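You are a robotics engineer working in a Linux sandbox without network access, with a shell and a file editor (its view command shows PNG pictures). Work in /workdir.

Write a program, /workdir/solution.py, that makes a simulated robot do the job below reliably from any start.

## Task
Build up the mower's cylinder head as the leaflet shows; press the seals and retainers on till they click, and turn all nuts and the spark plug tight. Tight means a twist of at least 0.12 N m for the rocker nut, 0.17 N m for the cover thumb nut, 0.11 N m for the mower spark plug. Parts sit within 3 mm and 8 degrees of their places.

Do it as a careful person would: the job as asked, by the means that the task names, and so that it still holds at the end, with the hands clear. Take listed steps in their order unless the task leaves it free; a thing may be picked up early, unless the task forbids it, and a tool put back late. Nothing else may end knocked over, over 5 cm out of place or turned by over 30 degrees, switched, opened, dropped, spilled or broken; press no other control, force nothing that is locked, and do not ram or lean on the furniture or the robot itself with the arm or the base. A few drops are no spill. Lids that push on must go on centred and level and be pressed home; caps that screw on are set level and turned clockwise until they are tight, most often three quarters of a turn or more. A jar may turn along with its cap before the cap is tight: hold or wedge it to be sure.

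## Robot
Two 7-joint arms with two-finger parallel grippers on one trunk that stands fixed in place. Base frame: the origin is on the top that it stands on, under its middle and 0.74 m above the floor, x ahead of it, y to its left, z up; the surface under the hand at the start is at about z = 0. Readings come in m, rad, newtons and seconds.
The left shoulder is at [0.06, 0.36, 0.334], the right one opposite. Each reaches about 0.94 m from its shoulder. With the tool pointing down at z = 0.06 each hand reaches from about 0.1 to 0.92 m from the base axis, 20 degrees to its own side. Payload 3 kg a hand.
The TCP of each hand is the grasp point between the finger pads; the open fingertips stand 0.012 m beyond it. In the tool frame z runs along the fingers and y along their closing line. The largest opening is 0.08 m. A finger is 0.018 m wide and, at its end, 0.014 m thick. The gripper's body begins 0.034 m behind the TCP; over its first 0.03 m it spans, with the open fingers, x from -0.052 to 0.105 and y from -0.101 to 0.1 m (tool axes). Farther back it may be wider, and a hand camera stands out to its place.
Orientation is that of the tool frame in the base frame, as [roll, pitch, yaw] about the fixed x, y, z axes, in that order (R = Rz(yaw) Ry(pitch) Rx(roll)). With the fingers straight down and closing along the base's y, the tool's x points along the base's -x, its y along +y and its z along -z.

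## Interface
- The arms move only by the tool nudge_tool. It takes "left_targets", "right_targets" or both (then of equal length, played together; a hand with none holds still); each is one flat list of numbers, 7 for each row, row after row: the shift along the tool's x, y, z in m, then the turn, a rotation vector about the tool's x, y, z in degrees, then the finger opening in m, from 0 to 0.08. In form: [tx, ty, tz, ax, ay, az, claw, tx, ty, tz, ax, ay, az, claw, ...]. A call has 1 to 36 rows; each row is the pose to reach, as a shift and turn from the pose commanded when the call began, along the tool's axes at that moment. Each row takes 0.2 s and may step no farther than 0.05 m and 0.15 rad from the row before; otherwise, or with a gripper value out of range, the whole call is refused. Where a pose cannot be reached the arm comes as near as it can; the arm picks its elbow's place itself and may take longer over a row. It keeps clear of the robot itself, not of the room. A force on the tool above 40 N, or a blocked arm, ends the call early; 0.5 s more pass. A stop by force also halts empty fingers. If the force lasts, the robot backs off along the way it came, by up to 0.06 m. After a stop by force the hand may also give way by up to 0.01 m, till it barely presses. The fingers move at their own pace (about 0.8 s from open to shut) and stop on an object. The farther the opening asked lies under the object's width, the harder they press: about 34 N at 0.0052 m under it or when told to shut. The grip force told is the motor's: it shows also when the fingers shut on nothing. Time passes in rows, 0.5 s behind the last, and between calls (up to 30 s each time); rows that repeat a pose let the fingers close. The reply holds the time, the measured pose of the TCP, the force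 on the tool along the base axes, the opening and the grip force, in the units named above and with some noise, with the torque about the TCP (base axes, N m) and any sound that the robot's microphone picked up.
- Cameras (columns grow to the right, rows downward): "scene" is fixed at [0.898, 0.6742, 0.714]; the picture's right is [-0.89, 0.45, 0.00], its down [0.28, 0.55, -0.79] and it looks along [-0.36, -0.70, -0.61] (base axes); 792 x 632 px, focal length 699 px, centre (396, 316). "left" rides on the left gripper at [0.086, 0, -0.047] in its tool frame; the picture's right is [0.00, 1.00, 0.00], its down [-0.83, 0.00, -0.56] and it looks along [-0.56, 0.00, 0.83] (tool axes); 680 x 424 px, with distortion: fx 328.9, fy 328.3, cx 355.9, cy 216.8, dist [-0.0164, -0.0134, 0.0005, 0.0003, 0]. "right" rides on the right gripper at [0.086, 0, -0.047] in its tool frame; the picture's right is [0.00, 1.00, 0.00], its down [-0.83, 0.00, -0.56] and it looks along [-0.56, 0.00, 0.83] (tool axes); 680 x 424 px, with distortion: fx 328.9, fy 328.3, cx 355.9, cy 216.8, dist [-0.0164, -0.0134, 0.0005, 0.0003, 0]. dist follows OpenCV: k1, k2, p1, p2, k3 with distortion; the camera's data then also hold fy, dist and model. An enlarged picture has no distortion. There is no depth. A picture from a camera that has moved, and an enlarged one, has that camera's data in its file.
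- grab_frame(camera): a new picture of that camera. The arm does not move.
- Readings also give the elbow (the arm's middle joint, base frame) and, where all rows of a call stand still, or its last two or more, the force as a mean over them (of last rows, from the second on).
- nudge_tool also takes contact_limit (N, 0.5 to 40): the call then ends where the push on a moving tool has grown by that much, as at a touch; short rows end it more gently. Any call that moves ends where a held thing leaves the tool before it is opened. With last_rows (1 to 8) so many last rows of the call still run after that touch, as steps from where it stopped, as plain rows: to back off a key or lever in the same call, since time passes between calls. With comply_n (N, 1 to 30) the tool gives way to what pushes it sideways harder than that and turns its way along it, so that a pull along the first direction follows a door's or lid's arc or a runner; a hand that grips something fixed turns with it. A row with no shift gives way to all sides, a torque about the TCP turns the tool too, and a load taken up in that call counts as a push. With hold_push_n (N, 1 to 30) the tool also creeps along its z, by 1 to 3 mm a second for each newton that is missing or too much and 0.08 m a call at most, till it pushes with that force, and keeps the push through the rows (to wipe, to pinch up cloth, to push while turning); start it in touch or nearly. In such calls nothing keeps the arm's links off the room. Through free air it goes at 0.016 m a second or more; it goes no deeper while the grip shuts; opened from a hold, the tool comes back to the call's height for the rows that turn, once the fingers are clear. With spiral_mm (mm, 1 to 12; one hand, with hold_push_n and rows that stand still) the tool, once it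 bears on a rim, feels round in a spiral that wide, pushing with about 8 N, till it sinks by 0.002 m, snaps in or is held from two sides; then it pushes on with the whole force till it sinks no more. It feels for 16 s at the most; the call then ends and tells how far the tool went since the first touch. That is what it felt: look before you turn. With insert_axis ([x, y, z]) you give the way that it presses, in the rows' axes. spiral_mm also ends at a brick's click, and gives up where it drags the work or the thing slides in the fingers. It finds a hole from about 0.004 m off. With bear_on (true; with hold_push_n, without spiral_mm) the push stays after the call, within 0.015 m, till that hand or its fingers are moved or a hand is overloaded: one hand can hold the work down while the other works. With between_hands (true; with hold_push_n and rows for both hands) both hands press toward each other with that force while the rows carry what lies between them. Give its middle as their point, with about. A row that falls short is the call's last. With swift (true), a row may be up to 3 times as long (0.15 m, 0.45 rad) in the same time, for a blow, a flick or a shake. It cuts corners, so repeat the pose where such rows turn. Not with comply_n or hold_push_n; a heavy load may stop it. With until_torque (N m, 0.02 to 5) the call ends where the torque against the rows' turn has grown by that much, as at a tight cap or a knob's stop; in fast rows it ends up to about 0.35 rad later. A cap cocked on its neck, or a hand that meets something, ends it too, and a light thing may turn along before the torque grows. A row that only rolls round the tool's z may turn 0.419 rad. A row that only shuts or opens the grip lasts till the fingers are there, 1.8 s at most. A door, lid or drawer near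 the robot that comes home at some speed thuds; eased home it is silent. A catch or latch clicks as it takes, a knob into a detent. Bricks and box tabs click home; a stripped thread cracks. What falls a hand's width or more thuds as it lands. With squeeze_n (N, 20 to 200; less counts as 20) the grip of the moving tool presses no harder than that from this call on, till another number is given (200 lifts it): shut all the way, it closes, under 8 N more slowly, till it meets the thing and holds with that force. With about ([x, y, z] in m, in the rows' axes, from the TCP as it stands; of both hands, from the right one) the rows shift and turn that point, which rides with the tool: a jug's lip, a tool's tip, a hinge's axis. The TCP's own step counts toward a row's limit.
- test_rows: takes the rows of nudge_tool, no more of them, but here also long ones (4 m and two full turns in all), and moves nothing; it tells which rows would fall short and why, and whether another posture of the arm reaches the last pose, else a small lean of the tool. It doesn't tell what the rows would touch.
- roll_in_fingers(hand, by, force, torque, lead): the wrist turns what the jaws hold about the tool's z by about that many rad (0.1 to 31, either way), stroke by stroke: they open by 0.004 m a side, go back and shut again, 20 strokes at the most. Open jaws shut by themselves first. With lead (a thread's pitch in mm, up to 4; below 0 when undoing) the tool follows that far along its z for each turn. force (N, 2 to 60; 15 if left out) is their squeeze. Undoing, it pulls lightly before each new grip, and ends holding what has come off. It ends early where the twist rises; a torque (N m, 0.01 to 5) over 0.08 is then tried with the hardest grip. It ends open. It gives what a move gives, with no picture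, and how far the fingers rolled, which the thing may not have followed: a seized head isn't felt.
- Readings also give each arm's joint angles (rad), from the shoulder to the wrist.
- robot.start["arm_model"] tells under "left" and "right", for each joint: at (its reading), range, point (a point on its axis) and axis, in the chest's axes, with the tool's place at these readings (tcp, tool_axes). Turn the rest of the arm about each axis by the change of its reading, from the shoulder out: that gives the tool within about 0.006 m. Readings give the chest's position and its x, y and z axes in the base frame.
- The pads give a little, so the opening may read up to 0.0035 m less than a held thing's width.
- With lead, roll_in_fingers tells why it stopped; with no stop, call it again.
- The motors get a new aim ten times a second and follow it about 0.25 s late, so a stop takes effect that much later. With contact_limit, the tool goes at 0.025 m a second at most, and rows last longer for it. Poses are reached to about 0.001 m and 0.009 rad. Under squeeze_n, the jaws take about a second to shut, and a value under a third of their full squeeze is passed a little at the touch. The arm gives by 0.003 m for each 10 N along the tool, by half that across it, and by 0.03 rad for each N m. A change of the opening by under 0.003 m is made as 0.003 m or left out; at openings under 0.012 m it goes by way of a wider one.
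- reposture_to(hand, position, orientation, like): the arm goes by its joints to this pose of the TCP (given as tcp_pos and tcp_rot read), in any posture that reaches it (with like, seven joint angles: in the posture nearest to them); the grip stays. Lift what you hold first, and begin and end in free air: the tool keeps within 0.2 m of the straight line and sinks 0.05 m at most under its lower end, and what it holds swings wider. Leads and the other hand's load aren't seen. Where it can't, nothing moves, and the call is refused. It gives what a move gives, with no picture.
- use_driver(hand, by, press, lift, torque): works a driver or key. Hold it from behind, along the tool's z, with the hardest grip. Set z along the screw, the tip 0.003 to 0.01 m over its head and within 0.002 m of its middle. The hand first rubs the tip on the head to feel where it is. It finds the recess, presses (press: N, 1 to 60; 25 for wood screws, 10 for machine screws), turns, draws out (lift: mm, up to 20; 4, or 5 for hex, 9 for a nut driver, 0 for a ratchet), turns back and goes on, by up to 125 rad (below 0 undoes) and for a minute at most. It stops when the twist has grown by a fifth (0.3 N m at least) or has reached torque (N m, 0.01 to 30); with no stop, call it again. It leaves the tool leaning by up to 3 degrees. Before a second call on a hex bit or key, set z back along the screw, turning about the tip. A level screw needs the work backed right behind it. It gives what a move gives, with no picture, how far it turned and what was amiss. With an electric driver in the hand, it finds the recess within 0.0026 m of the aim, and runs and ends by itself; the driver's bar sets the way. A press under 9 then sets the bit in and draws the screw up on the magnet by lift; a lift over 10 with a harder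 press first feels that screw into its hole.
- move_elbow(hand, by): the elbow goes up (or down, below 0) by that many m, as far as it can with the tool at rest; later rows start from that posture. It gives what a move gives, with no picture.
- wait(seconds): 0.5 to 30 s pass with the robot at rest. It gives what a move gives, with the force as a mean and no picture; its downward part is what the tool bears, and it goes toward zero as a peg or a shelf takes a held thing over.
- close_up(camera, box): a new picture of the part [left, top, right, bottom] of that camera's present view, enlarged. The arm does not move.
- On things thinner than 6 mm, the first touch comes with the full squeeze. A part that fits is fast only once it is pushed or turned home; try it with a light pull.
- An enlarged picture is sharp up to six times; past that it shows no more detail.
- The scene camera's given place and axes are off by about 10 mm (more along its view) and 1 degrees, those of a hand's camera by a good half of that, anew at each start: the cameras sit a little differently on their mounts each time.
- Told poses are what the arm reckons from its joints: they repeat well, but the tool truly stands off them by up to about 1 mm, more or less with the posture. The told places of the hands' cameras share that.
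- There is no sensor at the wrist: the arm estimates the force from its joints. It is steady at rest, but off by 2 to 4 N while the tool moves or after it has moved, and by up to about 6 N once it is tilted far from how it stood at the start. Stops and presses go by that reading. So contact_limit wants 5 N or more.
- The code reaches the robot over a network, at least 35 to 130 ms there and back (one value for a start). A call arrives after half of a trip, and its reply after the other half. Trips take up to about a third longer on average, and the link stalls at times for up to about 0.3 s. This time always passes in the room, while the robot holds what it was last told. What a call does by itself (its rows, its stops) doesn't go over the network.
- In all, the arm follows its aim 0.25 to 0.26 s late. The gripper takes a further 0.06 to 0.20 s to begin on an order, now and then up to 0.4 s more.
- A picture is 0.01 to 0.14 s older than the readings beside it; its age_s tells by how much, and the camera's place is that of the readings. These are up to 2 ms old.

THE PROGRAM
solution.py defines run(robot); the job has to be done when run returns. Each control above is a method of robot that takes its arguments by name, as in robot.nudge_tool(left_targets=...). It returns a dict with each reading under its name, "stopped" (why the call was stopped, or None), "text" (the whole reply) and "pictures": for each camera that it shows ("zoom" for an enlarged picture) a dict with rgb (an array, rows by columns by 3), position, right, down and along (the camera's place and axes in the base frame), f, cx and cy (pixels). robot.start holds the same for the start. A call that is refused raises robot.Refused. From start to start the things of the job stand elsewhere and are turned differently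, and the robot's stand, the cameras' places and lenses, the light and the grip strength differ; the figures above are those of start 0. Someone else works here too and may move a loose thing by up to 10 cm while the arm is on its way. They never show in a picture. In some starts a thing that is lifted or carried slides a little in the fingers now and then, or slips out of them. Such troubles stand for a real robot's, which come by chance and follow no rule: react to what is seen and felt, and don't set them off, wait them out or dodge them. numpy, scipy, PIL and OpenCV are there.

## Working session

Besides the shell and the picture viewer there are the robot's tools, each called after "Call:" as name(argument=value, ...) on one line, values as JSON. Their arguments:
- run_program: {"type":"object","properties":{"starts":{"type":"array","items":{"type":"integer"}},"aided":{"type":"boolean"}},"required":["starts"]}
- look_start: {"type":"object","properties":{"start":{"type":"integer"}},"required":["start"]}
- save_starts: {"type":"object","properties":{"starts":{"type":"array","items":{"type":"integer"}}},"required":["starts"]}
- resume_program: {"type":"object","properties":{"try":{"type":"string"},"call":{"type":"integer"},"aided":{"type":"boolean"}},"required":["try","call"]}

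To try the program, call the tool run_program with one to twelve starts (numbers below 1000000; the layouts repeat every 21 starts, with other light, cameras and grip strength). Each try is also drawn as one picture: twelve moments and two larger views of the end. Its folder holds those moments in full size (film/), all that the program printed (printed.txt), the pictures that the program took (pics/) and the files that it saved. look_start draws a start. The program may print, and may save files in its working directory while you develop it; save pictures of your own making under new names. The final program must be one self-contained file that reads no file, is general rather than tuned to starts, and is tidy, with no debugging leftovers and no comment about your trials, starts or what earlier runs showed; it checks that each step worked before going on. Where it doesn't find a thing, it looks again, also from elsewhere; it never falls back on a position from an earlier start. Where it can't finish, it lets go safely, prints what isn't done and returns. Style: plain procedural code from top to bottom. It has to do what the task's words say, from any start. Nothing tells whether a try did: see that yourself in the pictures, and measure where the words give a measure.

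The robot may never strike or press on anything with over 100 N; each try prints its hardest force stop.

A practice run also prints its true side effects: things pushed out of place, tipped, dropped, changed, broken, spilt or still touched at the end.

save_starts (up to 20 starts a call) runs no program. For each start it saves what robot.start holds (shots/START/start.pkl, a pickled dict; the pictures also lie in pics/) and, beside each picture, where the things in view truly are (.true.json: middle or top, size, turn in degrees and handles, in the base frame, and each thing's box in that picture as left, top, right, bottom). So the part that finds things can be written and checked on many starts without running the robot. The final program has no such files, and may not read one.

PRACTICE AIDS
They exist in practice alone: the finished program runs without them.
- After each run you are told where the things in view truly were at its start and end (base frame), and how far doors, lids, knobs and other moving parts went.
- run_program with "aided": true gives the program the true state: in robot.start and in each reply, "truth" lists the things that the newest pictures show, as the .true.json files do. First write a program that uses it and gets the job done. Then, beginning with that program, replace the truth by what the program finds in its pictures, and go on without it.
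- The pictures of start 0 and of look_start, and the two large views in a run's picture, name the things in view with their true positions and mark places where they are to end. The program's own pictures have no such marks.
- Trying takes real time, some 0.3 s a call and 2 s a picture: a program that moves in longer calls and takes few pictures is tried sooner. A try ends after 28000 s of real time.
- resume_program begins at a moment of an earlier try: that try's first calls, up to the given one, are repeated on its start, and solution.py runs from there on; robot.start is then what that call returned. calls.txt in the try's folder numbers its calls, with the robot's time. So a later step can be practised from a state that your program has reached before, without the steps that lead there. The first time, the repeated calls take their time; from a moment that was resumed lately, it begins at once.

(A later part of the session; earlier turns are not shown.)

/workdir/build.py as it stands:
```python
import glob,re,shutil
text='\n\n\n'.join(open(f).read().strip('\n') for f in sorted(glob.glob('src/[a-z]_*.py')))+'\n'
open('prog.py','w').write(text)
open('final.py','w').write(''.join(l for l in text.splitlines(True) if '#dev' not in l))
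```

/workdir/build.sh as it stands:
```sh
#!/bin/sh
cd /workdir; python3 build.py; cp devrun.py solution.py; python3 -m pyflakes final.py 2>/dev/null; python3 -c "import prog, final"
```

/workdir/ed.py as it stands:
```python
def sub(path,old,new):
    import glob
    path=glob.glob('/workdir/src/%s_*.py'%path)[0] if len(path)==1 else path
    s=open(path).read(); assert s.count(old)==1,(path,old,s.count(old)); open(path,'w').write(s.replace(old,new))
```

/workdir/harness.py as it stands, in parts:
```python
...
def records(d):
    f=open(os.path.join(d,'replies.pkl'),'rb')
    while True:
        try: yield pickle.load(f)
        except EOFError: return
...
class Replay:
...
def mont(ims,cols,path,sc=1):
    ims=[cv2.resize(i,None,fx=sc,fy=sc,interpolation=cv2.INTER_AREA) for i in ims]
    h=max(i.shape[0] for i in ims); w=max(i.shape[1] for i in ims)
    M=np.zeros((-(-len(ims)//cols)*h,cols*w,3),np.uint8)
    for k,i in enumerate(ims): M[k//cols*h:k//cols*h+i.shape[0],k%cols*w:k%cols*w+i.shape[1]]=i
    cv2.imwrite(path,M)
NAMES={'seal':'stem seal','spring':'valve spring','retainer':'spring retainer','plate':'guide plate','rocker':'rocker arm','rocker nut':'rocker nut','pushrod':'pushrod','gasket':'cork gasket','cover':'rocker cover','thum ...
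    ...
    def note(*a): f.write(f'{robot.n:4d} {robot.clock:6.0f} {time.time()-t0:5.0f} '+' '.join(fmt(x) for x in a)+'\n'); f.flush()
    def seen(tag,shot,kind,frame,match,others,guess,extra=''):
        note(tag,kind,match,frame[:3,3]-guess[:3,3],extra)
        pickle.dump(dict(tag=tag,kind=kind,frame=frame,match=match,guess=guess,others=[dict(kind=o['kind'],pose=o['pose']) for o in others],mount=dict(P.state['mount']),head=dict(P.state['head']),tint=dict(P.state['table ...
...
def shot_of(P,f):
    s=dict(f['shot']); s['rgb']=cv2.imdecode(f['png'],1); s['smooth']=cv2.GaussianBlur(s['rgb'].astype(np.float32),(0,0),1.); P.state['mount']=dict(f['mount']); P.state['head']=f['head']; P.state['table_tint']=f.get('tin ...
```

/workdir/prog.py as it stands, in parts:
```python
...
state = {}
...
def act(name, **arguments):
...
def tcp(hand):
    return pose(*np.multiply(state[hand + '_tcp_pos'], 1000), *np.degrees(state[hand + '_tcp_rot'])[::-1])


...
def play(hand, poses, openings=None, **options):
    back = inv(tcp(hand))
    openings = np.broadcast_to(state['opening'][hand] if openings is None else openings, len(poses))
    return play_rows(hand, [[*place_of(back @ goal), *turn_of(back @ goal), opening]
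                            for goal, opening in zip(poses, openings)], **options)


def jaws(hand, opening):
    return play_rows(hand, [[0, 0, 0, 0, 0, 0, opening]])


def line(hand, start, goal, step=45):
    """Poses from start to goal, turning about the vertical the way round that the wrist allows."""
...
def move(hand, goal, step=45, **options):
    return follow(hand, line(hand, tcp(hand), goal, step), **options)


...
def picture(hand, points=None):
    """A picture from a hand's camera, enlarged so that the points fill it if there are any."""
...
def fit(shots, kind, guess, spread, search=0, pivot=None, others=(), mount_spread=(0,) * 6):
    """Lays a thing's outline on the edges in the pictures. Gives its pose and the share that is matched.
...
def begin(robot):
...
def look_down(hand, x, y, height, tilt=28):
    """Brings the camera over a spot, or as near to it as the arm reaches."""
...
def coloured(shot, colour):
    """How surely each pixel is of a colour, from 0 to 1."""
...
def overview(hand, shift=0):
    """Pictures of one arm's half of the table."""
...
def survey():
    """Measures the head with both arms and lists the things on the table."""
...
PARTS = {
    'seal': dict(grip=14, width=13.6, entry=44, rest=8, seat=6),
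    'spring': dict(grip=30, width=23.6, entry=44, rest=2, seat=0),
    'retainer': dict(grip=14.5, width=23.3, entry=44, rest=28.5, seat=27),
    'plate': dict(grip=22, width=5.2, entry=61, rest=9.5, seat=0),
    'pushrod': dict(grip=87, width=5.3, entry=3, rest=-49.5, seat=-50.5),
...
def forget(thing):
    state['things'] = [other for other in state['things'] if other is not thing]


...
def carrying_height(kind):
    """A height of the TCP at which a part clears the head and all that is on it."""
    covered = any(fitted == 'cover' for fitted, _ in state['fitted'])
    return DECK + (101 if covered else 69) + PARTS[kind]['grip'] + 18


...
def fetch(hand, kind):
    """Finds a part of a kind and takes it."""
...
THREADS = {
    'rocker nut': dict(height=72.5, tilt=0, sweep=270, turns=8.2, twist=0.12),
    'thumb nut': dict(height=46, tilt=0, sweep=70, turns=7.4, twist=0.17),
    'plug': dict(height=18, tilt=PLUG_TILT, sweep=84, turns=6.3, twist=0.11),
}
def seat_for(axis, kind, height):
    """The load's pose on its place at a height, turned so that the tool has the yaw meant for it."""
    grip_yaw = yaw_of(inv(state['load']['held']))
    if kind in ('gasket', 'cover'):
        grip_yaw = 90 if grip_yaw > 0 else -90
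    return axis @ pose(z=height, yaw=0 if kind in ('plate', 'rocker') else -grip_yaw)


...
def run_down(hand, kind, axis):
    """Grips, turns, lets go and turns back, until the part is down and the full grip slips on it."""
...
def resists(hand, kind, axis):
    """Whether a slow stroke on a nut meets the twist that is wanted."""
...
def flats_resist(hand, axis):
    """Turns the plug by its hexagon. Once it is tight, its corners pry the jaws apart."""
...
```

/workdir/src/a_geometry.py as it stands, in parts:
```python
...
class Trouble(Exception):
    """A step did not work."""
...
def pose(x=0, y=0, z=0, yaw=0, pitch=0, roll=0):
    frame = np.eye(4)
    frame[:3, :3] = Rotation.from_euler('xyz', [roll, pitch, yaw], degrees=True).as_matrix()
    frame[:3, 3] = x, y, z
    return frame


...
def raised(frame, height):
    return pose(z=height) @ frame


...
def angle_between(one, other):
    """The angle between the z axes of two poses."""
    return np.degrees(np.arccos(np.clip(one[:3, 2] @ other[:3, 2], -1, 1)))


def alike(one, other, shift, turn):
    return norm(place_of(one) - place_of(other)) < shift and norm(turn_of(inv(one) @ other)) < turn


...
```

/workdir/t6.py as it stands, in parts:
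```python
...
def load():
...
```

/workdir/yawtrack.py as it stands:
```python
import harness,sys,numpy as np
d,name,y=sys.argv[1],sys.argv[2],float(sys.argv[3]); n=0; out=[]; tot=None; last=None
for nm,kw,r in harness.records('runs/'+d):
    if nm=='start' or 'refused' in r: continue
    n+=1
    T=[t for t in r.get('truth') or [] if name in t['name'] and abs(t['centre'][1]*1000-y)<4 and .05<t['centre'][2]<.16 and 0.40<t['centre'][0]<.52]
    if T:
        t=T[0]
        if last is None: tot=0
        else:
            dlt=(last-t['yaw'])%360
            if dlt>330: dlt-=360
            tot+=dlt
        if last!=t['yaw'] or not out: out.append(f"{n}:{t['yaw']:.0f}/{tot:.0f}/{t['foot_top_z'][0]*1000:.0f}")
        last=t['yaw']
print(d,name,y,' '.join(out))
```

View /workdir/pics/a.png

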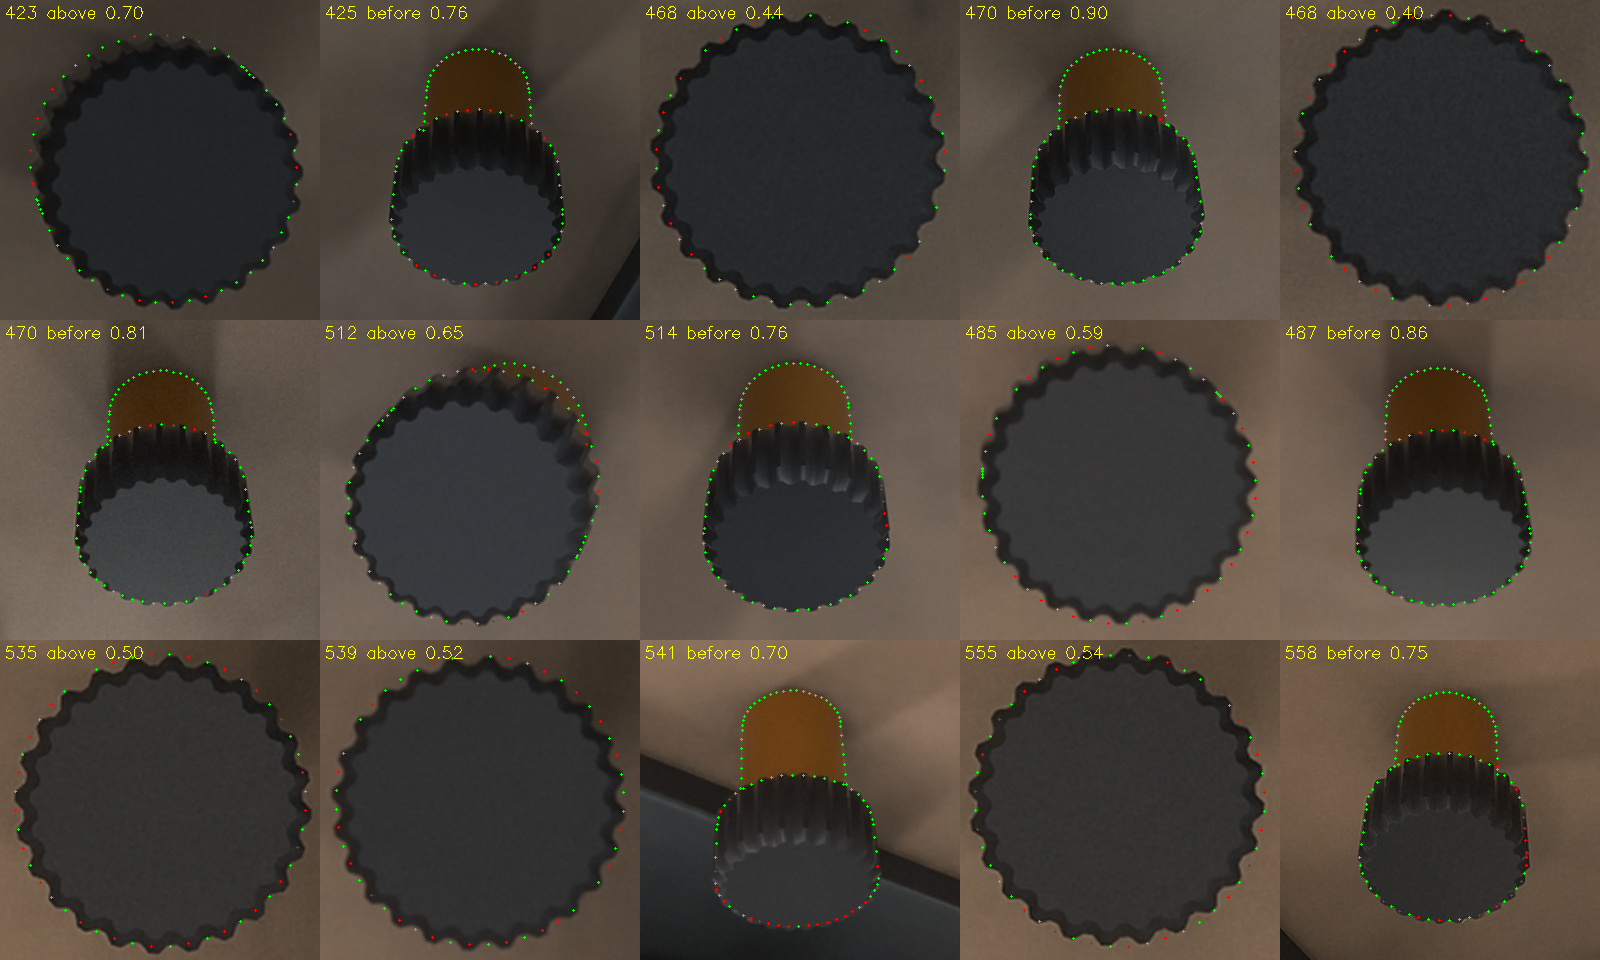

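```bash
cd /workdir; python3 - <<'E'
from ed import sub
sub('e',"""    frame, match = fit([shot], kind, guess, spread, 3, pivot, others)
    doubtful = match < 0.5 or kind == 'gasket' or not alike(frame, guess, 2.5, 4)
    if doubtful:
        tips = ((5, 0), (-5, 0), (10, 0), (-10, 0)) if kind == 'gasket' else ()
        for roll, pitch in tips + ((0, 0), (0, 8), (0, -8)):
            start = pivot @ pose(pitch=pitch, roll=roll) @ inv(pivot) @ guess
            rival = fit([shot], kind, start, spread * [3, 1, 4, 2, 2, 1], 8, pivot, others)
            if rival[1] > match + 0.06:
                frame, match = rival
""","""    starts = [raised(guess, -drop) for drop in (0, 3, 6, 9, 12)]
    starts += [pivot @ pose(roll=roll) @ inv(pivot) @ guess for roll in (5, -5, 10, -10) if kind == 'gasket']
    fits = [fit([shot], kind, start, spread, 2.5 if kind == 'pushrod' else 1.5, pivot, others) for start in starts]
    if max(match for _, match in fits) < 0.6:
        starts = [pivot @ pose(pitch=pitch) @ inv(pivot) @ guess for pitch in (0, 8, -8, 16, -16)]
        fits += [fit([shot], kind, start, spread * [3, 1, 4, 2, 2, 1], 8, pivot, others) for start in starts]
    frame, match = max(fits, key=lambda entry: entry[1] + 0.06 * (entry is fits[0]) - 0.003 * angle_between(entry[0], guess))
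""")
sub('e',"""        if miss[2] < 2.2:
            return True
""","""        if miss[2] < (3.3 if action == 'spiral' else 2.2):
            return True
""")
sub('e',"""    if match < 0.35:
        forget(thing)""","""    if match < 0.25:
        forget(thing)""")
sub('f',"""def run_down(hand, kind, axis):
    \"\"\"Grips, turns, lets go and turns back, until the part is down and the full grip slips on it.\"\"\"
    tilt, sweep, turns = (THREADS[kind][key] for key in ('tilt', 'sweep', 'turns'))
""","""def run_down(hand, kind, axis, turns):
    \"\"\"Grips, turns, lets go and turns back, for so many turns. On a tight part the full grip slips.\"\"\"
    tilt, sweep = THREADS[kind]['tilt'], THREADS[kind]['sweep']
""")
sub('f',"""    run_down(hand, kind, axis)
    if not any(flats_resist(hand, axis) if kind == 'plug' else resists(hand, kind, axis) for _ in range(8)):
        raise Trouble('the %s does not come tight' % kind)
""","""    run_down(hand, kind, axis, THREADS[kind]['turns'])
    if kind == 'plug':
        if any(flats_resist(hand, axis) for _ in range(8)):
            return
    else:
        for _ in range(5):
            if resists(hand, kind, axis):
                run_down(hand, kind, axis, 0.5)
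                if resists(hand, kind, axis):
                    return
            run_down(hand, kind, axis, 0.7)
    raise Trouble('the %s does not come tight' % kind)
""")
E
./build.sh; cat exprun.py; python3 -c "
import json;print(json.load(open('shots/1/pics/000_scene.true.json'))['things'][:2])"; ls shots/1/pics; python3 yawtrack.py 2>&1 | tail -1; grep -E "stroke|resists" runs/023_start15/log.txt | cut -c1-60 | awk '{printf "%s:%s,%s ",$2,$5,$6} END{print ""}'
```

```text
import sys; sys.path.insert(0,'/workdir')
import harness, shutil
def run(robot):
    shutil.copy('/workdir/prog.py','prog.py'); shutil.copy('/workdir/EXP.py','exp.py'); P=harness.load('prog.py'); robot=harness.Logged(robot); harness.attach(P,robot); harness.load('exp.py').go(P,robot)
[{'name': 'valve spring', 'centre': [0.592, 0.129, 0.015], 'size': [0.025, 0.024, 0.03], 'yaw': 84.0, 'tilt': 0, 'foot_top_z': [0.0, 0.03], 'box': [384, 363, 401, 388]}, {'name': 'pushrod', 'centre': [0.393, 0.287, 0.055], 'size': [0.006, 0.006, 0.094], 'yaw': 100.0, 'tilt': 2, 'foot_top_z': [0.008, 0.102], 'box': [564, 395, 576, 434]}]
000_left.json
000_left.png
000_left.true.json
000_right.json
000_right.png
000_right.true.json
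000_scene.json
000_scene.png
000_scene.true.json
IndexError: list index out of range
419:10,-156/144 428:9,-63/143 436:8,32/142 444:7,121/142 452:6,-145/141 458:5,-56/140 466:4,44/139 475:3,-156/139 483:2,-157/139 491:1,-158/139 498:0,-159/139 506:True,-158/139 544:10,-151/144 550:9,-55/143 558:8,36/142 566:7,126/142 573:6,-144/141 579:5,-52/140 585:4,38/139 592:3,135/139 599:2,91/139 605:1,88/139 612:0,87/139 619:True,87/139 715:35,- 727:31,- 737:27,- 748:23,- 757:19,- 767:15,- 778:11,- 789:7,- 791:6,- 794:5,- 796:4,- 799:3,- 802:2,- 804:1,- 807:0,- 813:True,- 855:35,99/98 865:31,-160/97 878:27,-75/97 888:23,5/96 898:19,86/95 908:15,167/94 918:11,-107/94 928:7,23/93 931:6,23/93 934:5,22/93 936:4,22/93 939:3,22/93 942:2,22/93 944:1,22/93 947:0,21/93 952:True,21/93 1134:26,30/55 1140:25,-53/54 1145:24,-136/54 1151:23,140/54 1156:22,59/54 1162:21,-25/53 1168:20,-107/53 1173:19,174/53 1179:18,90/52 1184:17,8/52 1190:16,-76/52 1195:15,-159/52 1200:14,117/51 1206:13,37/51 1211:12,-47/51 1217:11,-130/50 1222:10,156/50 1228:9,148/50 1234:8,148/50 1239:7,148/50 1245:6,148/50 1250:5,148/50 1256:4,148/50 1261:3,148/50 1267:2,148/50 1272:1,148/50 1278:0,148/50 
```

```bash
cd /workdir; cat > t16.py <<'E'
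import harness,sys,numpy as np
for d in sys.argv[1:]:
    n=0; prev=None; print(d)
    for nm,kw,r in harness.records('runs/'+d):
        if nm=='start' or 'refused' in r: continue
        n+=1
        if 'until_torque' in kw:
            h='left' if 'left_targets' in kw else 'right'
            print(' ',n,h,kw['until_torque'],'grip',r[h+'_grasp_force'],'Mz',prev[h+'_moment'][2],'->',r[h+'_moment'][2],'turned',round(np.degrees(prev[h+'_tcp_rot'][2]-r[h+'_tcp_rot'][2])%360),'dt',round(r['clock']-prev['clock'],1),(r['stopped'] or '')[:16])
        if 'left_moment' in r: prev=r
E
python3 t16.py 023_start9 023_start2 023_start5 023_start15; sed -n '/STEP thumb nut right/,/DONE/p' runs/023_start9/log.txt | cut -c1-120
```

```text
023_start9
  341 left 0.12 grip 45.0 Mz -0.1 -> -0.01 turned 360 dt 0.8 stopped in row 2
  380 left 0.12 grip 45.1 Mz -0.11 -> -0.01 turned 0 dt 0.9 stopped in row 2
  465 right 0.17 grip 45.4 Mz 0.17 -> -0.01 turned 60 dt 1.8 
  470 right 0.17 grip 45.3 Mz 0.24 -> 0.08 turned 60 dt 1.8 
  475 right 0.17 grip 45.2 Mz 0.19 -> -0.14 turned 60 dt 2.5 
  479 right 0.17 grip 45.1 Mz 0.17 -> 0.18 turned 4 dt 1.0 stopped in row 2
  525 left 0.17 grip 45.0 Mz -0.22 -> 0.0 turned 1 dt 0.9 stopped in row 2
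023_start2
  363 left 0.12 grip 38.4 Mz -0.05 -> -0.29 turned 15 dt 1.1 stopped in row 3
  422 left 0.12 grip 38.8 Mz -0.07 -> -0.24 turned 3 dt 0.9 stopped in row 2
  505 right 0.17 grip 38.8 Mz 0.04 -> -0.1 turned 6 dt 1.0 stopped in row 2
  550 left 0.17 grip 39.2 Mz -0.06 -> -0.25 turned 2 dt 0.9 stopped in row 2
023_start5
  386 left 0.12 grip 31.8 Mz -0.07 -> -0.04 turned 1 dt 0.9 stopped in row 2
  424 left 0.12 grip 32.2 Mz -0.13 -> -0.17 turned 4 dt 1.0 stopped in row 2
  528 right 0.17 grip 31.4 Mz 0.0 -> 0.02 turned 5 dt 1.0 stopped in row 2
  605 left 0.17 grip 32.4 Mz 0.02 -> -0.16 turned 9 dt 1.1 stopped in row 3
023_start15
  335 left 0.12 grip 36.2 Mz 0.06 -> 0.16 turned 7 dt 1.0 stopped in row 3
  380 left 0.12 grip 36.3 Mz 0.03 -> 0.08 turned 7 dt 1.0 stopped in row 3
  461 right 0.17 grip 35.5 Mz 0.05 -> 0.06 turned 21 dt 1.7 stopped in row 4
  506 left 0.17 grip 35.5 Mz -0.12 -> -0.08 turned 1 dt 0.9 stopped in row 2
 420    664  1132 STEP thumb nut right 0 -80 90
 422    668  1139 scan rack(391,219) plug(370,258) thumb nut(542,-253) thumb nut(560,-142)
 423    668  1140 above thumb nut 0.48 [0.2 -0.3 -0.0] [0.48]
 423    668  1140 plan thumb nut 60.00 0.00 34.50
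 425    672  1146 before thumb nut 0.86 [0.3 1.0 0.2] 
 425    672  1146 both [-0.0 0.5 1.2] [542.0 -252.7 2.1]
 428    676  1150 shut thumb nut 21.60 44.90 [0.2 0.7 -0.0]
 430    677  1154 in hand thumb nut 0.96 [-0.1 -0.5 0.2] [0.6 -0.6 0.0]
 432    680  1160 in hand thumb nut 0.87 [0.0 -0.6 0.2] [0.4 -0.5 0.0]
 434    682  1163 hover [0.6 -0.2 -0.4] [-0.1 -0.0 32.0]
 435    683  1165 lowered feel [0.2 -0.0 -0.3] [-2.30 3.10 1.10]
 437    686  1170 pull 0.20 [1.70 1.70 -8.50]
 441    700  1189 stroke 35 -
 443    711  1203 stroke 31 -
 444    721  1217 stroke 27 -
 445    731  1232 stroke 23 -
 446    741  1246 stroke 19 -
 447    752  1264 stroke 15 -
 448    762  1282 stroke 11 -
 451    775  1305 stroke 7 -
 454    779  1317 stroke 6 -
 456    783  1325 stroke 5 -
 457    785  1332 stroke 4 -
 458    788  1339 stroke 3 -
 459    791  1346 stroke 2 -
 460    793  1353 stroke 1 -
 461    796  1360 stroke 0 -
 466    802  1381 resists False -
 471    811  1407 resists False -
 476    819  1435 resists False -
 479    823  1448   ! nudge_tool None stopped in row 2 (right hand): the torque grew by the amount asked; the commanded 
 480    825  1452 resists True -
 482    826  1455 seated thumb nut 0.72 [0.2 -0.6 1.3] [0.72 0.07 0.00 1.00]
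 482    826  1455 DONE thumb nut []
```

```bash
cd /workdir; python3 - <<'E'
from ed import sub
sub('f',"""    if kind == 'plug':
        if any(flats_resist(hand, axis) for _ in range(8)):
            return
    else:
        for _ in range(5):
            if resists(hand, kind, axis):
                run_down(hand, kind, axis, 0.5)
                if resists(hand, kind, axis):
                    return
            run_down(hand, kind, axis, 0.7)
    raise Trouble('the %s does not come tight' % kind)
""","""    if not any(flats_resist(hand, axis) if kind == 'plug' else resists(hand, kind, axis) for _ in range(8)):
        raise Trouble('the %s does not come tight' % kind)
    if kind != 'plug':
        run_down(hand, kind, axis, 0.5)
""")
E
./build.sh
cat > exp2.py <<'E'
"""drops parts on their way to the head and takes pictures of where they end"""
import numpy as np,os,re,harness
from numpy.linalg import inv,norm
def go(P,robot):
    S=P.state; rng=np.random.default_rng(int(re.findall(r'start(\d+)',os.getcwd()+' start0')[0]))
    P.begin(robot); S['wanted']={s[0] for s in P.STEPS}; P.survey()
    for kind,hand,u,v,yaw in P.STEPS:
        P.note('STEP',kind,hand,u,v,yaw)
        try:
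            P.fetch(hand,kind)
            axis=S['head'][hand]@P.pose(u,v,0,yaw); goal=P.raised(P.seat_for(axis,kind,P.PARTS[kind]['entry']+3),10)@inv(S['load']['held'])
            h=P.carrying_height(kind); a=P.tcp(hand); w=[a,P.raised(a,max(0,h-a[2,3])),P.raised(goal,max(0,h-goal[2,3]))]
            poses=P.line(hand,w[0],w[1])+P.line(hand,w[1],w[2])
            k=int(rng.integers(1,max(2,int(len(poses)*(.5 if kind in('cover','gasket') else .8))+1)))
            poses=poses[:k+4][:36]; o=[0 if i<k else P.PARTS[kind]['width']+12 for i in range(len(poses))]
            P.play(hand,poses,o); S['load']=None; at=poses[min(k,len(poses)-1)][:3,3]
            P.act('wait',seconds=2); P.move(hand,P.raised(P.tcp(hand),60))
            P.look_down(hand,*at[:2],440); shot=P.picture(hand); P.seen('wide',shot,kind,P.pose(*at),0,[],P.pose(*at))
            T=[t for t in robot.last['truth'] if harness.NAMES[kind] in t['name']]
            P.note('dropped',at,[([round(c*1000) for c in t['centre']],t['yaw'],t['tilt'],[round(c*1000) for c in t['foot_top_z']]) for t in T])
            T=[t for t in T if not any(o['kind']==kind and norm(o['pose'][:2,3]-np.array(t['centre'][:2])*1000)<6 for o in S['things']+S.setdefault('gone',[]))]
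            if not T: continue
            t=min(T,key=lambda t:norm(np.array(t['centre'][:2])*1000-at[:2])); c=np.array(t['centre'])*1000; S['gone'].append(dict(kind=kind,pose=P.pose(*c)))
            if t['tilt']<3 and c[2]<50: continue
            P.look_down(hand,*c[:2],330); shot=P.picture(hand); P.seen('near',shot,kind,P.pose(*c),0,[],P.pose(*c),t)
            r=max(t['size'])*500+14
            shot=P.picture(hand,c+np.array([[r,r,0],[-r,-r,0],[r,-r,0],[-r,r,0]])); P.seen('zoom',shot,kind,P.pose(*c),0,[],P.pose(*c))
        except P.Trouble as e:
            P.note('TROUBLE',e); S['load']=None; P.jaws(hand,80); P.move(hand,P.raised(P.tcp(hand),max(0,250-P.tcp(hand)[2,3])))
    for hand in P.HANDS:
        for sh in P.overview(hand): P.seen('final',sh,'head',S['head'][hand],0,[],S['head'][hand])
E
sed 's/EXP/exp2/' exprun.py > solution.py
```

```text
(no output)
```

Call:
run_program(starts=[3,4,6,8], aided=true)

```text
start 3: the program ran to its end; ended at 535 s after 388 calls; force stops 0; side effects: none; picture: runs/024_start3/film.png
truly, at the start (base frame, m): valve spring middle [0.454, 0.292, 0.015], turned 81.0 degrees; pushrod middle [0.364, 0.28, 0.055], turned 81.0 degrees; rocker arm middle [0.566, 0.309, 0.01], turned 105.0 degrees; valve spring middle [0.582, 0.257, 0.015], turned 104.0 degrees; pushrod middle [0.371, 0.321, 0.055], turned 81.0 degrees; rocker arm middle [0.457, 0.456, 0.01], turned 115.0 degrees; guide plate middle [0.575, 0.051, 0.01], turned 114.0 degrees; cork gasket middle [0.41, -0.27, 0.018], turned 90.0 degrees; rocker cover middle [0.585, -0.26, 0.049], turned 115.0 degrees; stem seal middle [0.563, 0.123, 0.006], turned 118.0 degrees; spring retainer middle [0.638, 0.146, 0.005], turned 72.0 degrees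; rocker nut middle [0.449, 0.234, 0.008], turned 91.0 degrees; cover thumb nut middle [0.548, -0.067, 0.016], turned 62.0 degrees; stem seal middle [0.496, 0.156, 0.006], turned 57.0 degrees; spring retainer middle [0.519, 0.213, 0.005], turned 61.0 degrees; rocker nut middle [0.516, 0.378, 0.008], turned 87.0 degrees
truly, at the end (base frame, m): valve spring middle [0.449, 0.275, 0.015], turned 101.0 degrees; pushrod middle [0.273, 0.286, 0.003], turned 87.0 degrees; rocker arm middle [0.552, 0.37, 0.011], turned -152.0 degrees; valve spring middle [0.584, 0.26, 0.015], turned 104.0 degrees; pushrod middle [0.408, 0.255, 0.003], turned -85.0 degrees; rocker arm middle [0.458, 0.46, 0.01], turned 114.0 degrees; guide plate middle [0.444, 0.044, 0.095], turned 92.0 degrees; cork gasket middle [0.409, -0.269, 0.018], turned 89.0 degrees; rocker cover middle [0.628, -0.404, 0.049], turned 115.0 degrees; stem seal middle [0.567, 0.123, 0.006], turned 130.0 degrees; spring retainer middle [0.506, 0.086, 0.013], turned -2.0 degrees; rocker nut middle [0.435, 0.245, 0.008], turned -118.0 degrees; cover thumb nut middle [0.487, -0.218, 0.011], turned -7.0 degrees; stem seal middle [0.426, 0.099, 0.091], turned 107.0 degrees; spring retainer middle [0.542, 0.22, 0.005], turned 72.0 degrees; rocker nut middle [0.492, 0.313, 0.008], turned 99.0 degrees

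start 4: the program ran to its end; ended at 501 s after 370 calls; force stops 0; side effects: none; picture: runs/024_start4/film.png
truly, at the start (base frame, m): valve spring middle [0.463, 0.083, 0.015], turned 90.0 degrees; pushrod middle [0.354, 0.126, 0.055], turned 71.0 degrees; rocker arm middle [0.592, 0.222, 0.01], turned 57.0 degrees; valve spring middle [0.572, 0.064, 0.015], turned 102.0 degrees; pushrod middle [0.368, 0.166, 0.055], turned 71.0 degrees; rocker arm middle [0.54, 0.289, 0.01], turned 112.0 degrees; guide plate middle [0.64, 0.022, 0.01], turned 105.0 degrees; cork gasket middle [0.405, -0.333, 0.018], turned 57.0 degrees; rocker cover middle [0.623, -0.34, 0.049], turned 89.0 degrees; stem seal middle [0.639, 0.102, 0.006], turned 97.0 degrees; spring retainer middle [0.527, 0.094, 0.005], turned 79.0 degrees; rocker nut middle [0.489, 0.2, 0.008], turned 127.0 degrees; cover thumb nut middle [0.576, -0.161, 0.016], turned 111.0 degrees; stem seal middle [0.529, 0.198, 0.006], turned 96.0 degrees; spring retainer middle [0.461, 0.155, 0.005], turned 63.0 degrees; rocker nut middle [0.445, 0.266, 0.008], turned 61.0 degrees
truly, at the end (base frame, m): valve spring middle [0.409, 0.004, 0.1], turned 164.0 degrees; pushrod middle [0.343, 0.041, 0.003], turned 132.0 degrees; rocker arm middle [0.523, 0.101, 0.01], turned 70.0 degrees; valve spring middle [0.495, 0.014, 0.023], turned 134.0 degrees; pushrod middle [0.367, 0.169, 0.055], turned 73.0 degrees; rocker arm middle [0.461, 0.231, 0.01], turned 114.0 degrees; guide plate middle [0.535, -0.009, 0.017], turned 27.0 degrees; cork gasket middle [0.404, -0.272, 0.014], turned 64.0 degrees; rocker cover middle [0.428, -0.225, 0.06], turned 99.0 degrees; stem seal middle [0.423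, -0.062, 0.092], turned 31.0 degrees; spring retainer middle [0.46, -0.081, 0.09], turned -86.0 degrees; rocker nut middle [0.468, 0.121, 0.008], turned 144.0 degrees; cover thumb nut middle [0.578, -0.163, 0.016], turned 111.0 degrees; stem seal middle [0.446, 0.064, 0.006], turned 118.0 degrees; rocker nut middle [0.441, 0.202, 0.009], turned 11.0 degrees; cover thumb nut middle [0.526, -0.17, 0.016], turned 71.0 degrees

start 6: the program ran to its end; ended at 589 s after 395 calls; force stops 0; side effects: none; picture: runs/024_start6/film.png
truly, at the start (base frame, m): valve spring middle [0.641, 0.022, 0.015], turned 75.0 degrees; pushrod middle [0.336, 0.286, 0.055], turned 62.0 degrees; rocker arm middle [0.588, 0.244, 0.01], turned 86.0 degrees; valve spring middle [0.556, 0.039, 0.015], turned 101.0 degrees; pushrod middle [0.356, 0.323, 0.055], turned 62.0 degrees; rocker arm middle [0.568, 0.334, 0.01], turned 86.0 degrees; guide plate middle [0.594, -0.117, 0.01], turned 123.0 degrees; cork gasket middle [0.369, -0.382, 0.018], turned 58.0 degrees; rocker cover middle [0.595, -0.373, 0.049], turned 79.0 degrees; stem seal middle [0.665, 0.127, 0.006], turned 102.0 degrees; spring retainer middle [0.418, 0.125, 0.005], turned 73.0 degrees; rocker nut middle [0.545, 0.146, 0.008], turned 128.0 degrees; cover thumb nut middle [0.521, -0.216, 0.016], turned 116.0 degrees; stem seal middle [0.614, 0.115, 0.006], turned 67.0 degrees; spring retainer middle [0.436, 0.182, 0.005], turned 117.0 degrees; rocker nut middle [0.592, 0.172, 0.008], turned 80.0 degrees
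truly, at the end (base frame, m): valve spring middle [0.593, 0.005, 0.015], turned 88.0 degrees; pushrod middle [0.369, 0.11, 0.003], turned 16.0 degrees; rocker arm middle [0.588, 0.244, 0.01], turned 86.0 degrees; valve spring middle [0.492, 0.01, 0.023], turned 140.0 degrees; pushrod middle [0.378, 0.182, 0.003], turned 22.0 degrees; rocker arm middle [0.405, 0.238, 0.008], turned -132.0 degrees; guide plate middle [0.568, -0.106, 0.01], turned 91.0 degrees; cork gasket middle [0.396, -0.367, 0.018], turned 79.0 degrees; rocker cover middle [0.543, -0.214, 0.057], turned 68.0 degrees; stem seal middle [0.573, 0.074, 0.006], turned 147.0 degrees; spring retainer middle [0.412, 0.087, 0.005], turned 91.0 degrees; rocker nut middle [0.482, 0.034, 0.016], turned 162.0 degrees; stem seal middle [0.582, 0.223, 0.007], turned 156.0 degrees; spring retainer middle [0.395, 0.009, 0.09], turned 173.0 degrees; rocker nut middle [0.595, 0.171, 0.008], turned 83.0 degrees; cover thumb nut middle [0.438, -0.273, 0.01], turned 138.0 degrees

start 8: the program ran to its end; ended at 487 s after 362 calls; force stops 0; side effects: none; picture: runs/024_start8/film.png
truly, at the start (base frame, m): valve spring middle [0.666, 0.015, 0.015], turned 103.0 degrees; pushrod middle [0.42, 0.153, 0.055], turned 88.0 degrees; rocker arm middle [0.599, 0.21, 0.01], turned 79.0 degrees; valve spring middle [0.584, 0.116, 0.015], turned 110.0 degrees; pushrod middle [0.422, 0.195, 0.055], turned 88.0 degrees; rocker arm middle [0.535, 0.328, 0.01], turned 82.0 degrees; guide plate middle [0.592, 0.025, 0.01], turned 64.0 degrees; cork gasket middle [0.34, -0.324, 0.018], turned 111.0 degrees; rocker cover middle [0.583, -0.407, 0.049], turned 85.0 degrees; stem seal middle [0.658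, 0.114, 0.006], turned 68.0 degrees; spring retainer middle [0.503, 0.116, 0.005], turned 73.0 degrees; rocker nut middle [0.538, 0.255, 0.008], turned 57.0 degrees; cover thumb nut middle [0.622, -0.263, 0.016], turned 84.0 degrees; stem seal middle [0.654, 0.065, 0.006], turned 63.0 degrees; spring retainer middle [0.498, 0.184, 0.005], turned 95.0 degrees; rocker nut middle [0.481, 0.25, 0.008], turned 56.0 degrees
truly, at the end (base frame, m): valve spring middle [0.45, -0.065, 0.1], turned 158.0 degrees; pushrod middle [0.422, -0.029, 0.088], turned -163.0 degrees; rocker arm middle [0.452, 0.106, 0.011], turned 164.0 degrees; valve spring middle [0.56, 0.097, 0.015], turned 117.0 degrees; pushrod middle [0.47, 0.06, 0.008], turned 8.0 degrees; rocker arm middle [0.474, 0.132, 0.008], turned -126.0 degrees; guide plate middle [0.592, 0.025, 0.01], turned 64.0 degrees; cork gasket middle [0.346, -0.315, 0.018], turned 111.0 degrees; rocker cover middle [0.563, -0.365, 0.049], turned 86.0 degrees; stem seal middle [0.304, 0.033, 0.007], turned -74.0 degrees; spring retainer middle [0.496, 0.096, 0.005], turned 66.0 degrees; rocker nut middle [0.538, 0.256, 0.008], turned 57.0 degrees; cover thumb nut middle [0.614, -0.135, 0.01], turned 157.0 degrees; stem seal middle [0.589, 0.026, 0.025], turned 87.0 degrees; spring retainer middle [0.5, 0.168, 0.005], turned 56.0 degrees; rocker nut middle [0.472, 0.202, 0.008], turned 60.0 degrees
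```

```bash
cd /workdir; for d in runs/024*; do echo $d; grep -E "STEP|dropped|TROUBLE| near " $d/log.txt | python3 -c "
import sys,re
k=''
for l in sys.stdin:
    t=l.split(None,3)[3].strip()
    if t.startswith('STEP'): k=' '.join(t.split()[1:-4]); print('\n',k,end=': ')
    elif t.startswith('dropped'): print(re.match(r'dropped (\[.*?\])',t).group(1),end=' ')
    elif t.startswith('near'): d=eval(t[t.index('{'):]); print('->',[round(c*1000) for c in d['centre']],d['tilt'],end='')
    else: print(t[:80],end='')
print()"; done; cat > t17.py <<'E'
import harness,sys,numpy as np,cv2,pickle,glob
P=harness.load(); P.state.update(mount={},head={})
F=[f for d in sorted(glob.glob('runs/024*')) for f in harness.fits(P,d)]; pickle.dump(F,open('F24.pkl','wb'))
ims=[]
for f in F:
    if f['tag']=='zoom':
        im=cv2.imdecode(f['png'],1)[:,128:552,::-1].copy(); cv2.putText(im,f"{f['dir'][-1]} {f['shot']['call']} {f['kind']}",(4,28),0,1,(0,255,255),2); ims.append(im)
harness.mont(ims,8,'pics/a.png',.55); print(len(ims))
E
python3 t17.py
```

```text
runs/024_start3

 seal: [421.6 96.1 186.0] -> [426, 99, 91] 0
 seal: [562.4 123.4 186.0] 
 spring: [446.9 268.4 202.0] 
 spring: [581.6 257.9 202.0] 
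 retainer: [518.6 213.0 186.5] 
 retainer: [469.3 57.8 186.5] 
 plate: [468.2 43.3 194.0] -> [444, 44, 95] 0
 pushrod: [396.6 224.6 259.0] -> [408, 255, 3] 90
 pushrod: [359.9 280.0 219.5] -> [273, 286, 3] 90
 rocker: [458.4 456.9 143.9] 
 rocker: [548.0 272.6 186.0] -> [552, 370, 11] 90
 rocker nut: [489.9 300.0 186.0] 
 rocker nut: [435.8 151.7 186.0] -> [435, 245, 8] 180
 gasket: [464.0 -226.3 184.5] 
 cover: [604.9 -384.5 265.0] 
 thumb nut: [577.6 -118.2 162.0] 
 thumb nut: [481.0 26.8 204.0] -> [487, -218, 11] 87
 plug: [451.1 188.2 220.0] 
runs/024_start4

 seal: [446.6 66.0 186.0] 
 seal: [441.6 -43.8 186.0] -> [446, -41, 91] 0
 spring: [406.8 -0.1 202.0] -> [409, 4, 100] 0
 spring: [496.6 4.2 202.0] 
 retainer: [404.6 15.7 186.5] -> [342, -50, 12] 90
 retainer: [416.4 -45.5 186.5] -> [461, -80, 90] 180
 plate: [465.5 -45.5 194.0] -> [535, -9, 17] 10
 pushrod: [366.5 167.2 219.4] -> [367, 169, 55] 3
 pushrod: [376.1 70.2 259.0] -> [343, 41, 3] 90
 rocker: TROUBLE the rocker is no longer where it was
 rocker: [527.4 106.3 186.0] 
 rocker nut: [439.5 216.4 186.0] -> [441, 202, 9] 90
 rocker nut: [467.8 119.0 186.0] 
 gasket: [455.3 -276.4 184.5] -> [405, -266, 11] 8
 cover: [544.6 -234.8 265.0] -> [428, -225, 60] 97
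 thumb nut: [524.6 -169.6 204.0] 
 thumb nut: [576.2 -161.3 204.0] 
 plug: [457.2 55.3 220.0] 
runs/024_start6

 seal: [571.8 72.8 186.0] 
 seal: [537.1 47.9 186.0] -> [582, 223, 7] 94
 spring: [492.1 11.0 202.0] 
 spring: [594.8 1.8 202.0] 
 retainer: [396.2 13.8 186.5] -> [395, 9, 90] 0
 retainer: [410.5 78.2 186.5] 
 plate: [530.8 -92.6 194.0] -> [568, -107, 10] 155
 pushrod: [372.4 250.5 259.0] -> [388, 186, 3] 90
 pushrod: [369.8 161.3 259.0] -> [369, 110, 3] 90
 rocker: [449.0 47.8 186.0] -> [405, 238, 8] 176
 rocker: TROUBLE the seal is no longer where it was
 rocker nut: [592.8 171.5 186.0] 
 rocker nut: [487.6 42.8 186.0] 
 gasket: [421.6 -367.6 184.5] 
 cover: [534.8 -269.3 265.0] -> [543, -214, 57] 6
 thumb nut: TROUBLE the cover is no longer where it was
 thumb nut: TROUBLE no thumb nut is to be found
 plug: [457.6 112.0 220.0] 
runs/024_start8

 seal: [505.7 31.6 186.0] -> [304, 33, 7] 94
 seal: [595.8 32.3 186.0] 
 spring: [561.1 98.6 202.0] 
 spring: [447.4 -64.2 202.0] -> [448, -65, 100] 0
 retainer: [488.0 164.0 186.5] 
 retainer: [489.8 93.7 186.5] 
 plate: TROUBLE the plate is not in the hand
 pushrod: [430.7 79.4 259.0] -> [471, 61, 8] 84
 pushrod: [431.2 9.0 259.0] -> [422, -29, 88] 90
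 rocker: [483.1 166.9 186.0] -> [474, 131, 8] 176
 rocker: [484.6 24.3 186.0] -> [452, 106, 11] 90
 rocker nut: [537.0 255.0 144.3] 
 rocker nut: [464.4 166.3 186.0] 
 gasket: [402.9 -264.2 184.5] 
 cover: [564.2 -368.5 265.0] 
 thumb nut: [565.2 -229.0 204.0] -> [614, -135, 10] 81
 thumb nut: [454.6 -188.1 204.0] 
 plug: [422.3 248.3 187.0] 
31
```

View /workdir/pics/a.png

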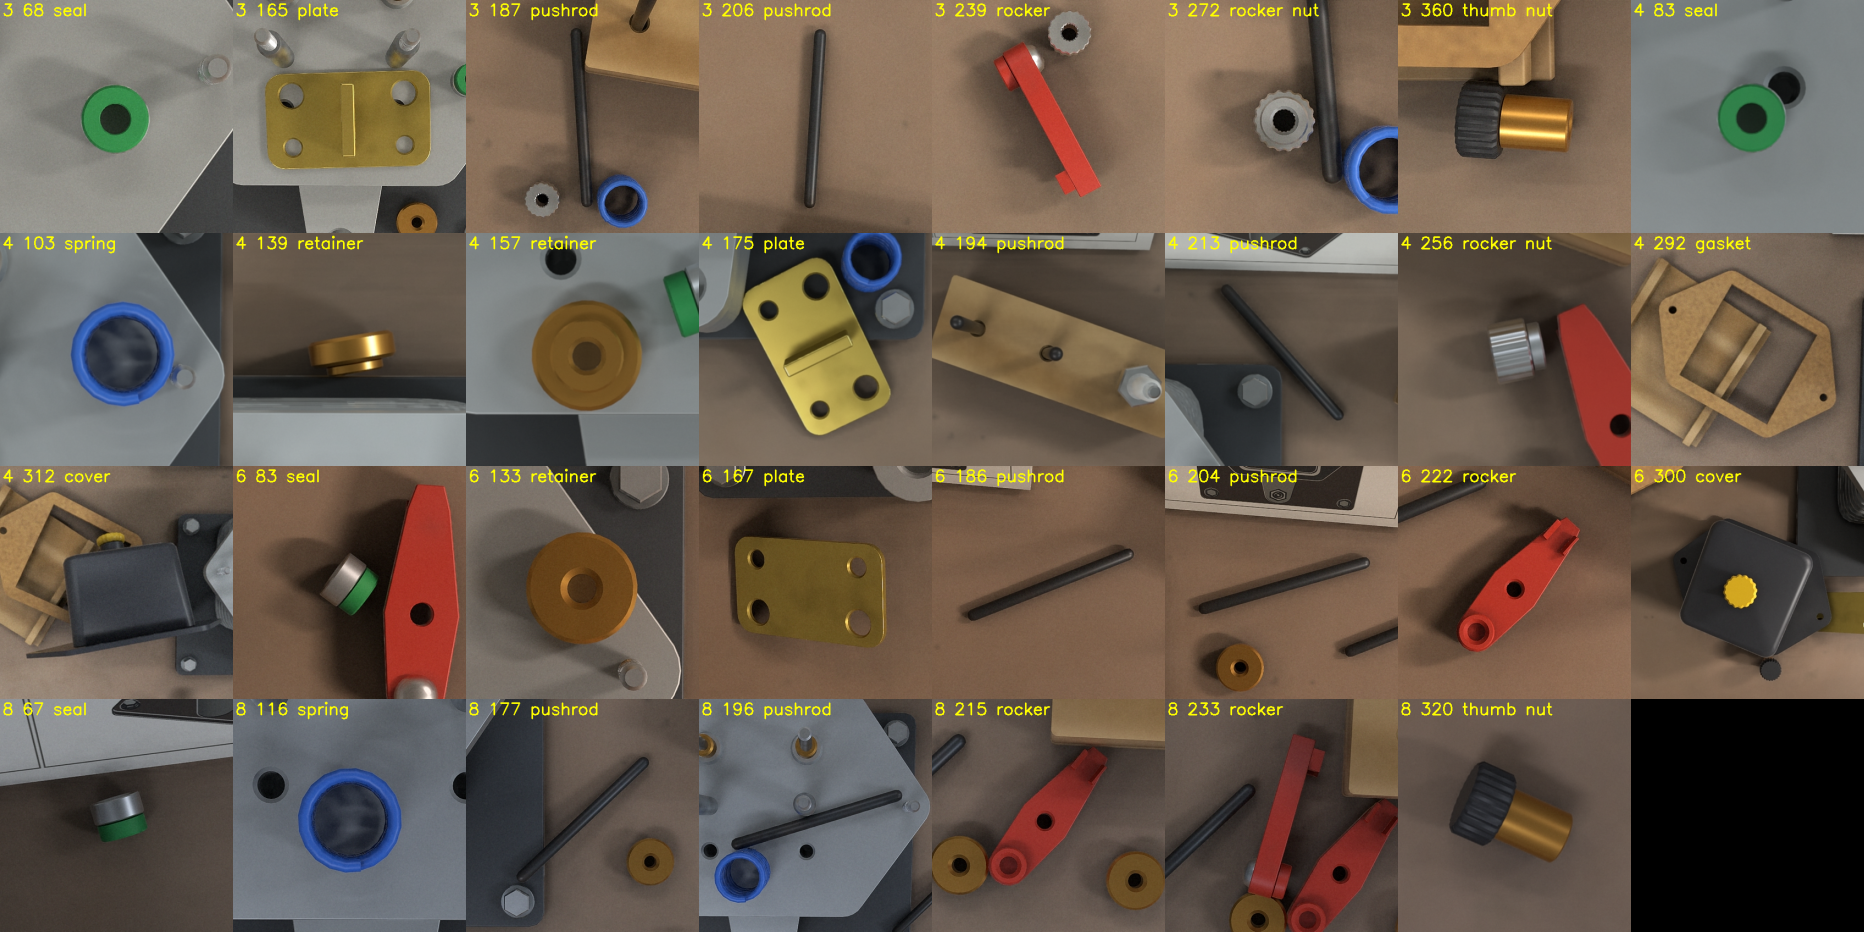

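```bash
cd /workdir; cat > t18.py <<'E'
import harness,sys,numpy as np,cv2,pickle,glob
P=harness.load(); P.state.update(mount={},head={})
F=pickle.load(open('F24.pkl','rb'))
ims=[]
for f in F:
    if f['tag']=='wide' and f['kind']=='plug':
        s=harness.shot_of(P,f); im=s['rgb'][:,:,::-1].copy(); ims.append(im); ims.append(np.dstack([P.coloured(s,'neutral')*255,P.coloured(s,'warm')*255,(s['tint'][...,2]<-.7)*255]).astype(np.uint8))
harness.mont(ims,2,'pics/a.png',1); print(len(ims))
E
python3 t18.py; grep -A12 "STEP plug" runs/024_start3/log.txt | cut -c1-200
```

```text
8
 360    501   674 STEP plug left 94 0 0
 362    504   679 scan rack(372,331) plug(379,375) rocker(461,461) rocker(557,369) spring(450,274) rocker nut(493,313) retainer(523,214) rocker nut(436,247) seal(567,124) spring(583,260) retainer(600,
 363    504   681 above plug 0.93 [-1.1 -0.7 0.0] [0.93 0.93 0.78 0.93]
 363    504   681 plan plug -69.80 35.00 25
 365    509   685 before plug 0.79 [-0.2 -0.4 -0.0] 
 365    509   685 both [-0.0 -0.0 0.1] [378.4 374.0 27.1]
 370    514   691 shut plug 11.80 42.30 [-0.4 -0.6 -0.5]
 372    516   694 in hand plug 0.85 [-0.2 -0.4 0.1] [-0.2 0.3 -0.1]
 373    518   698   ! nudge_tool thud None
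 377    524   705 wide plug 0 [0.0 0.0 0.0] 
 377    524   705 dropped [451.1 188.2 220.0] []
 379    527   708 elbow [0.09 0.49 0.63] [0.08 0.39 0.66]
 382    529   711 final head 0 [0.0 0.0 0.0] 
```

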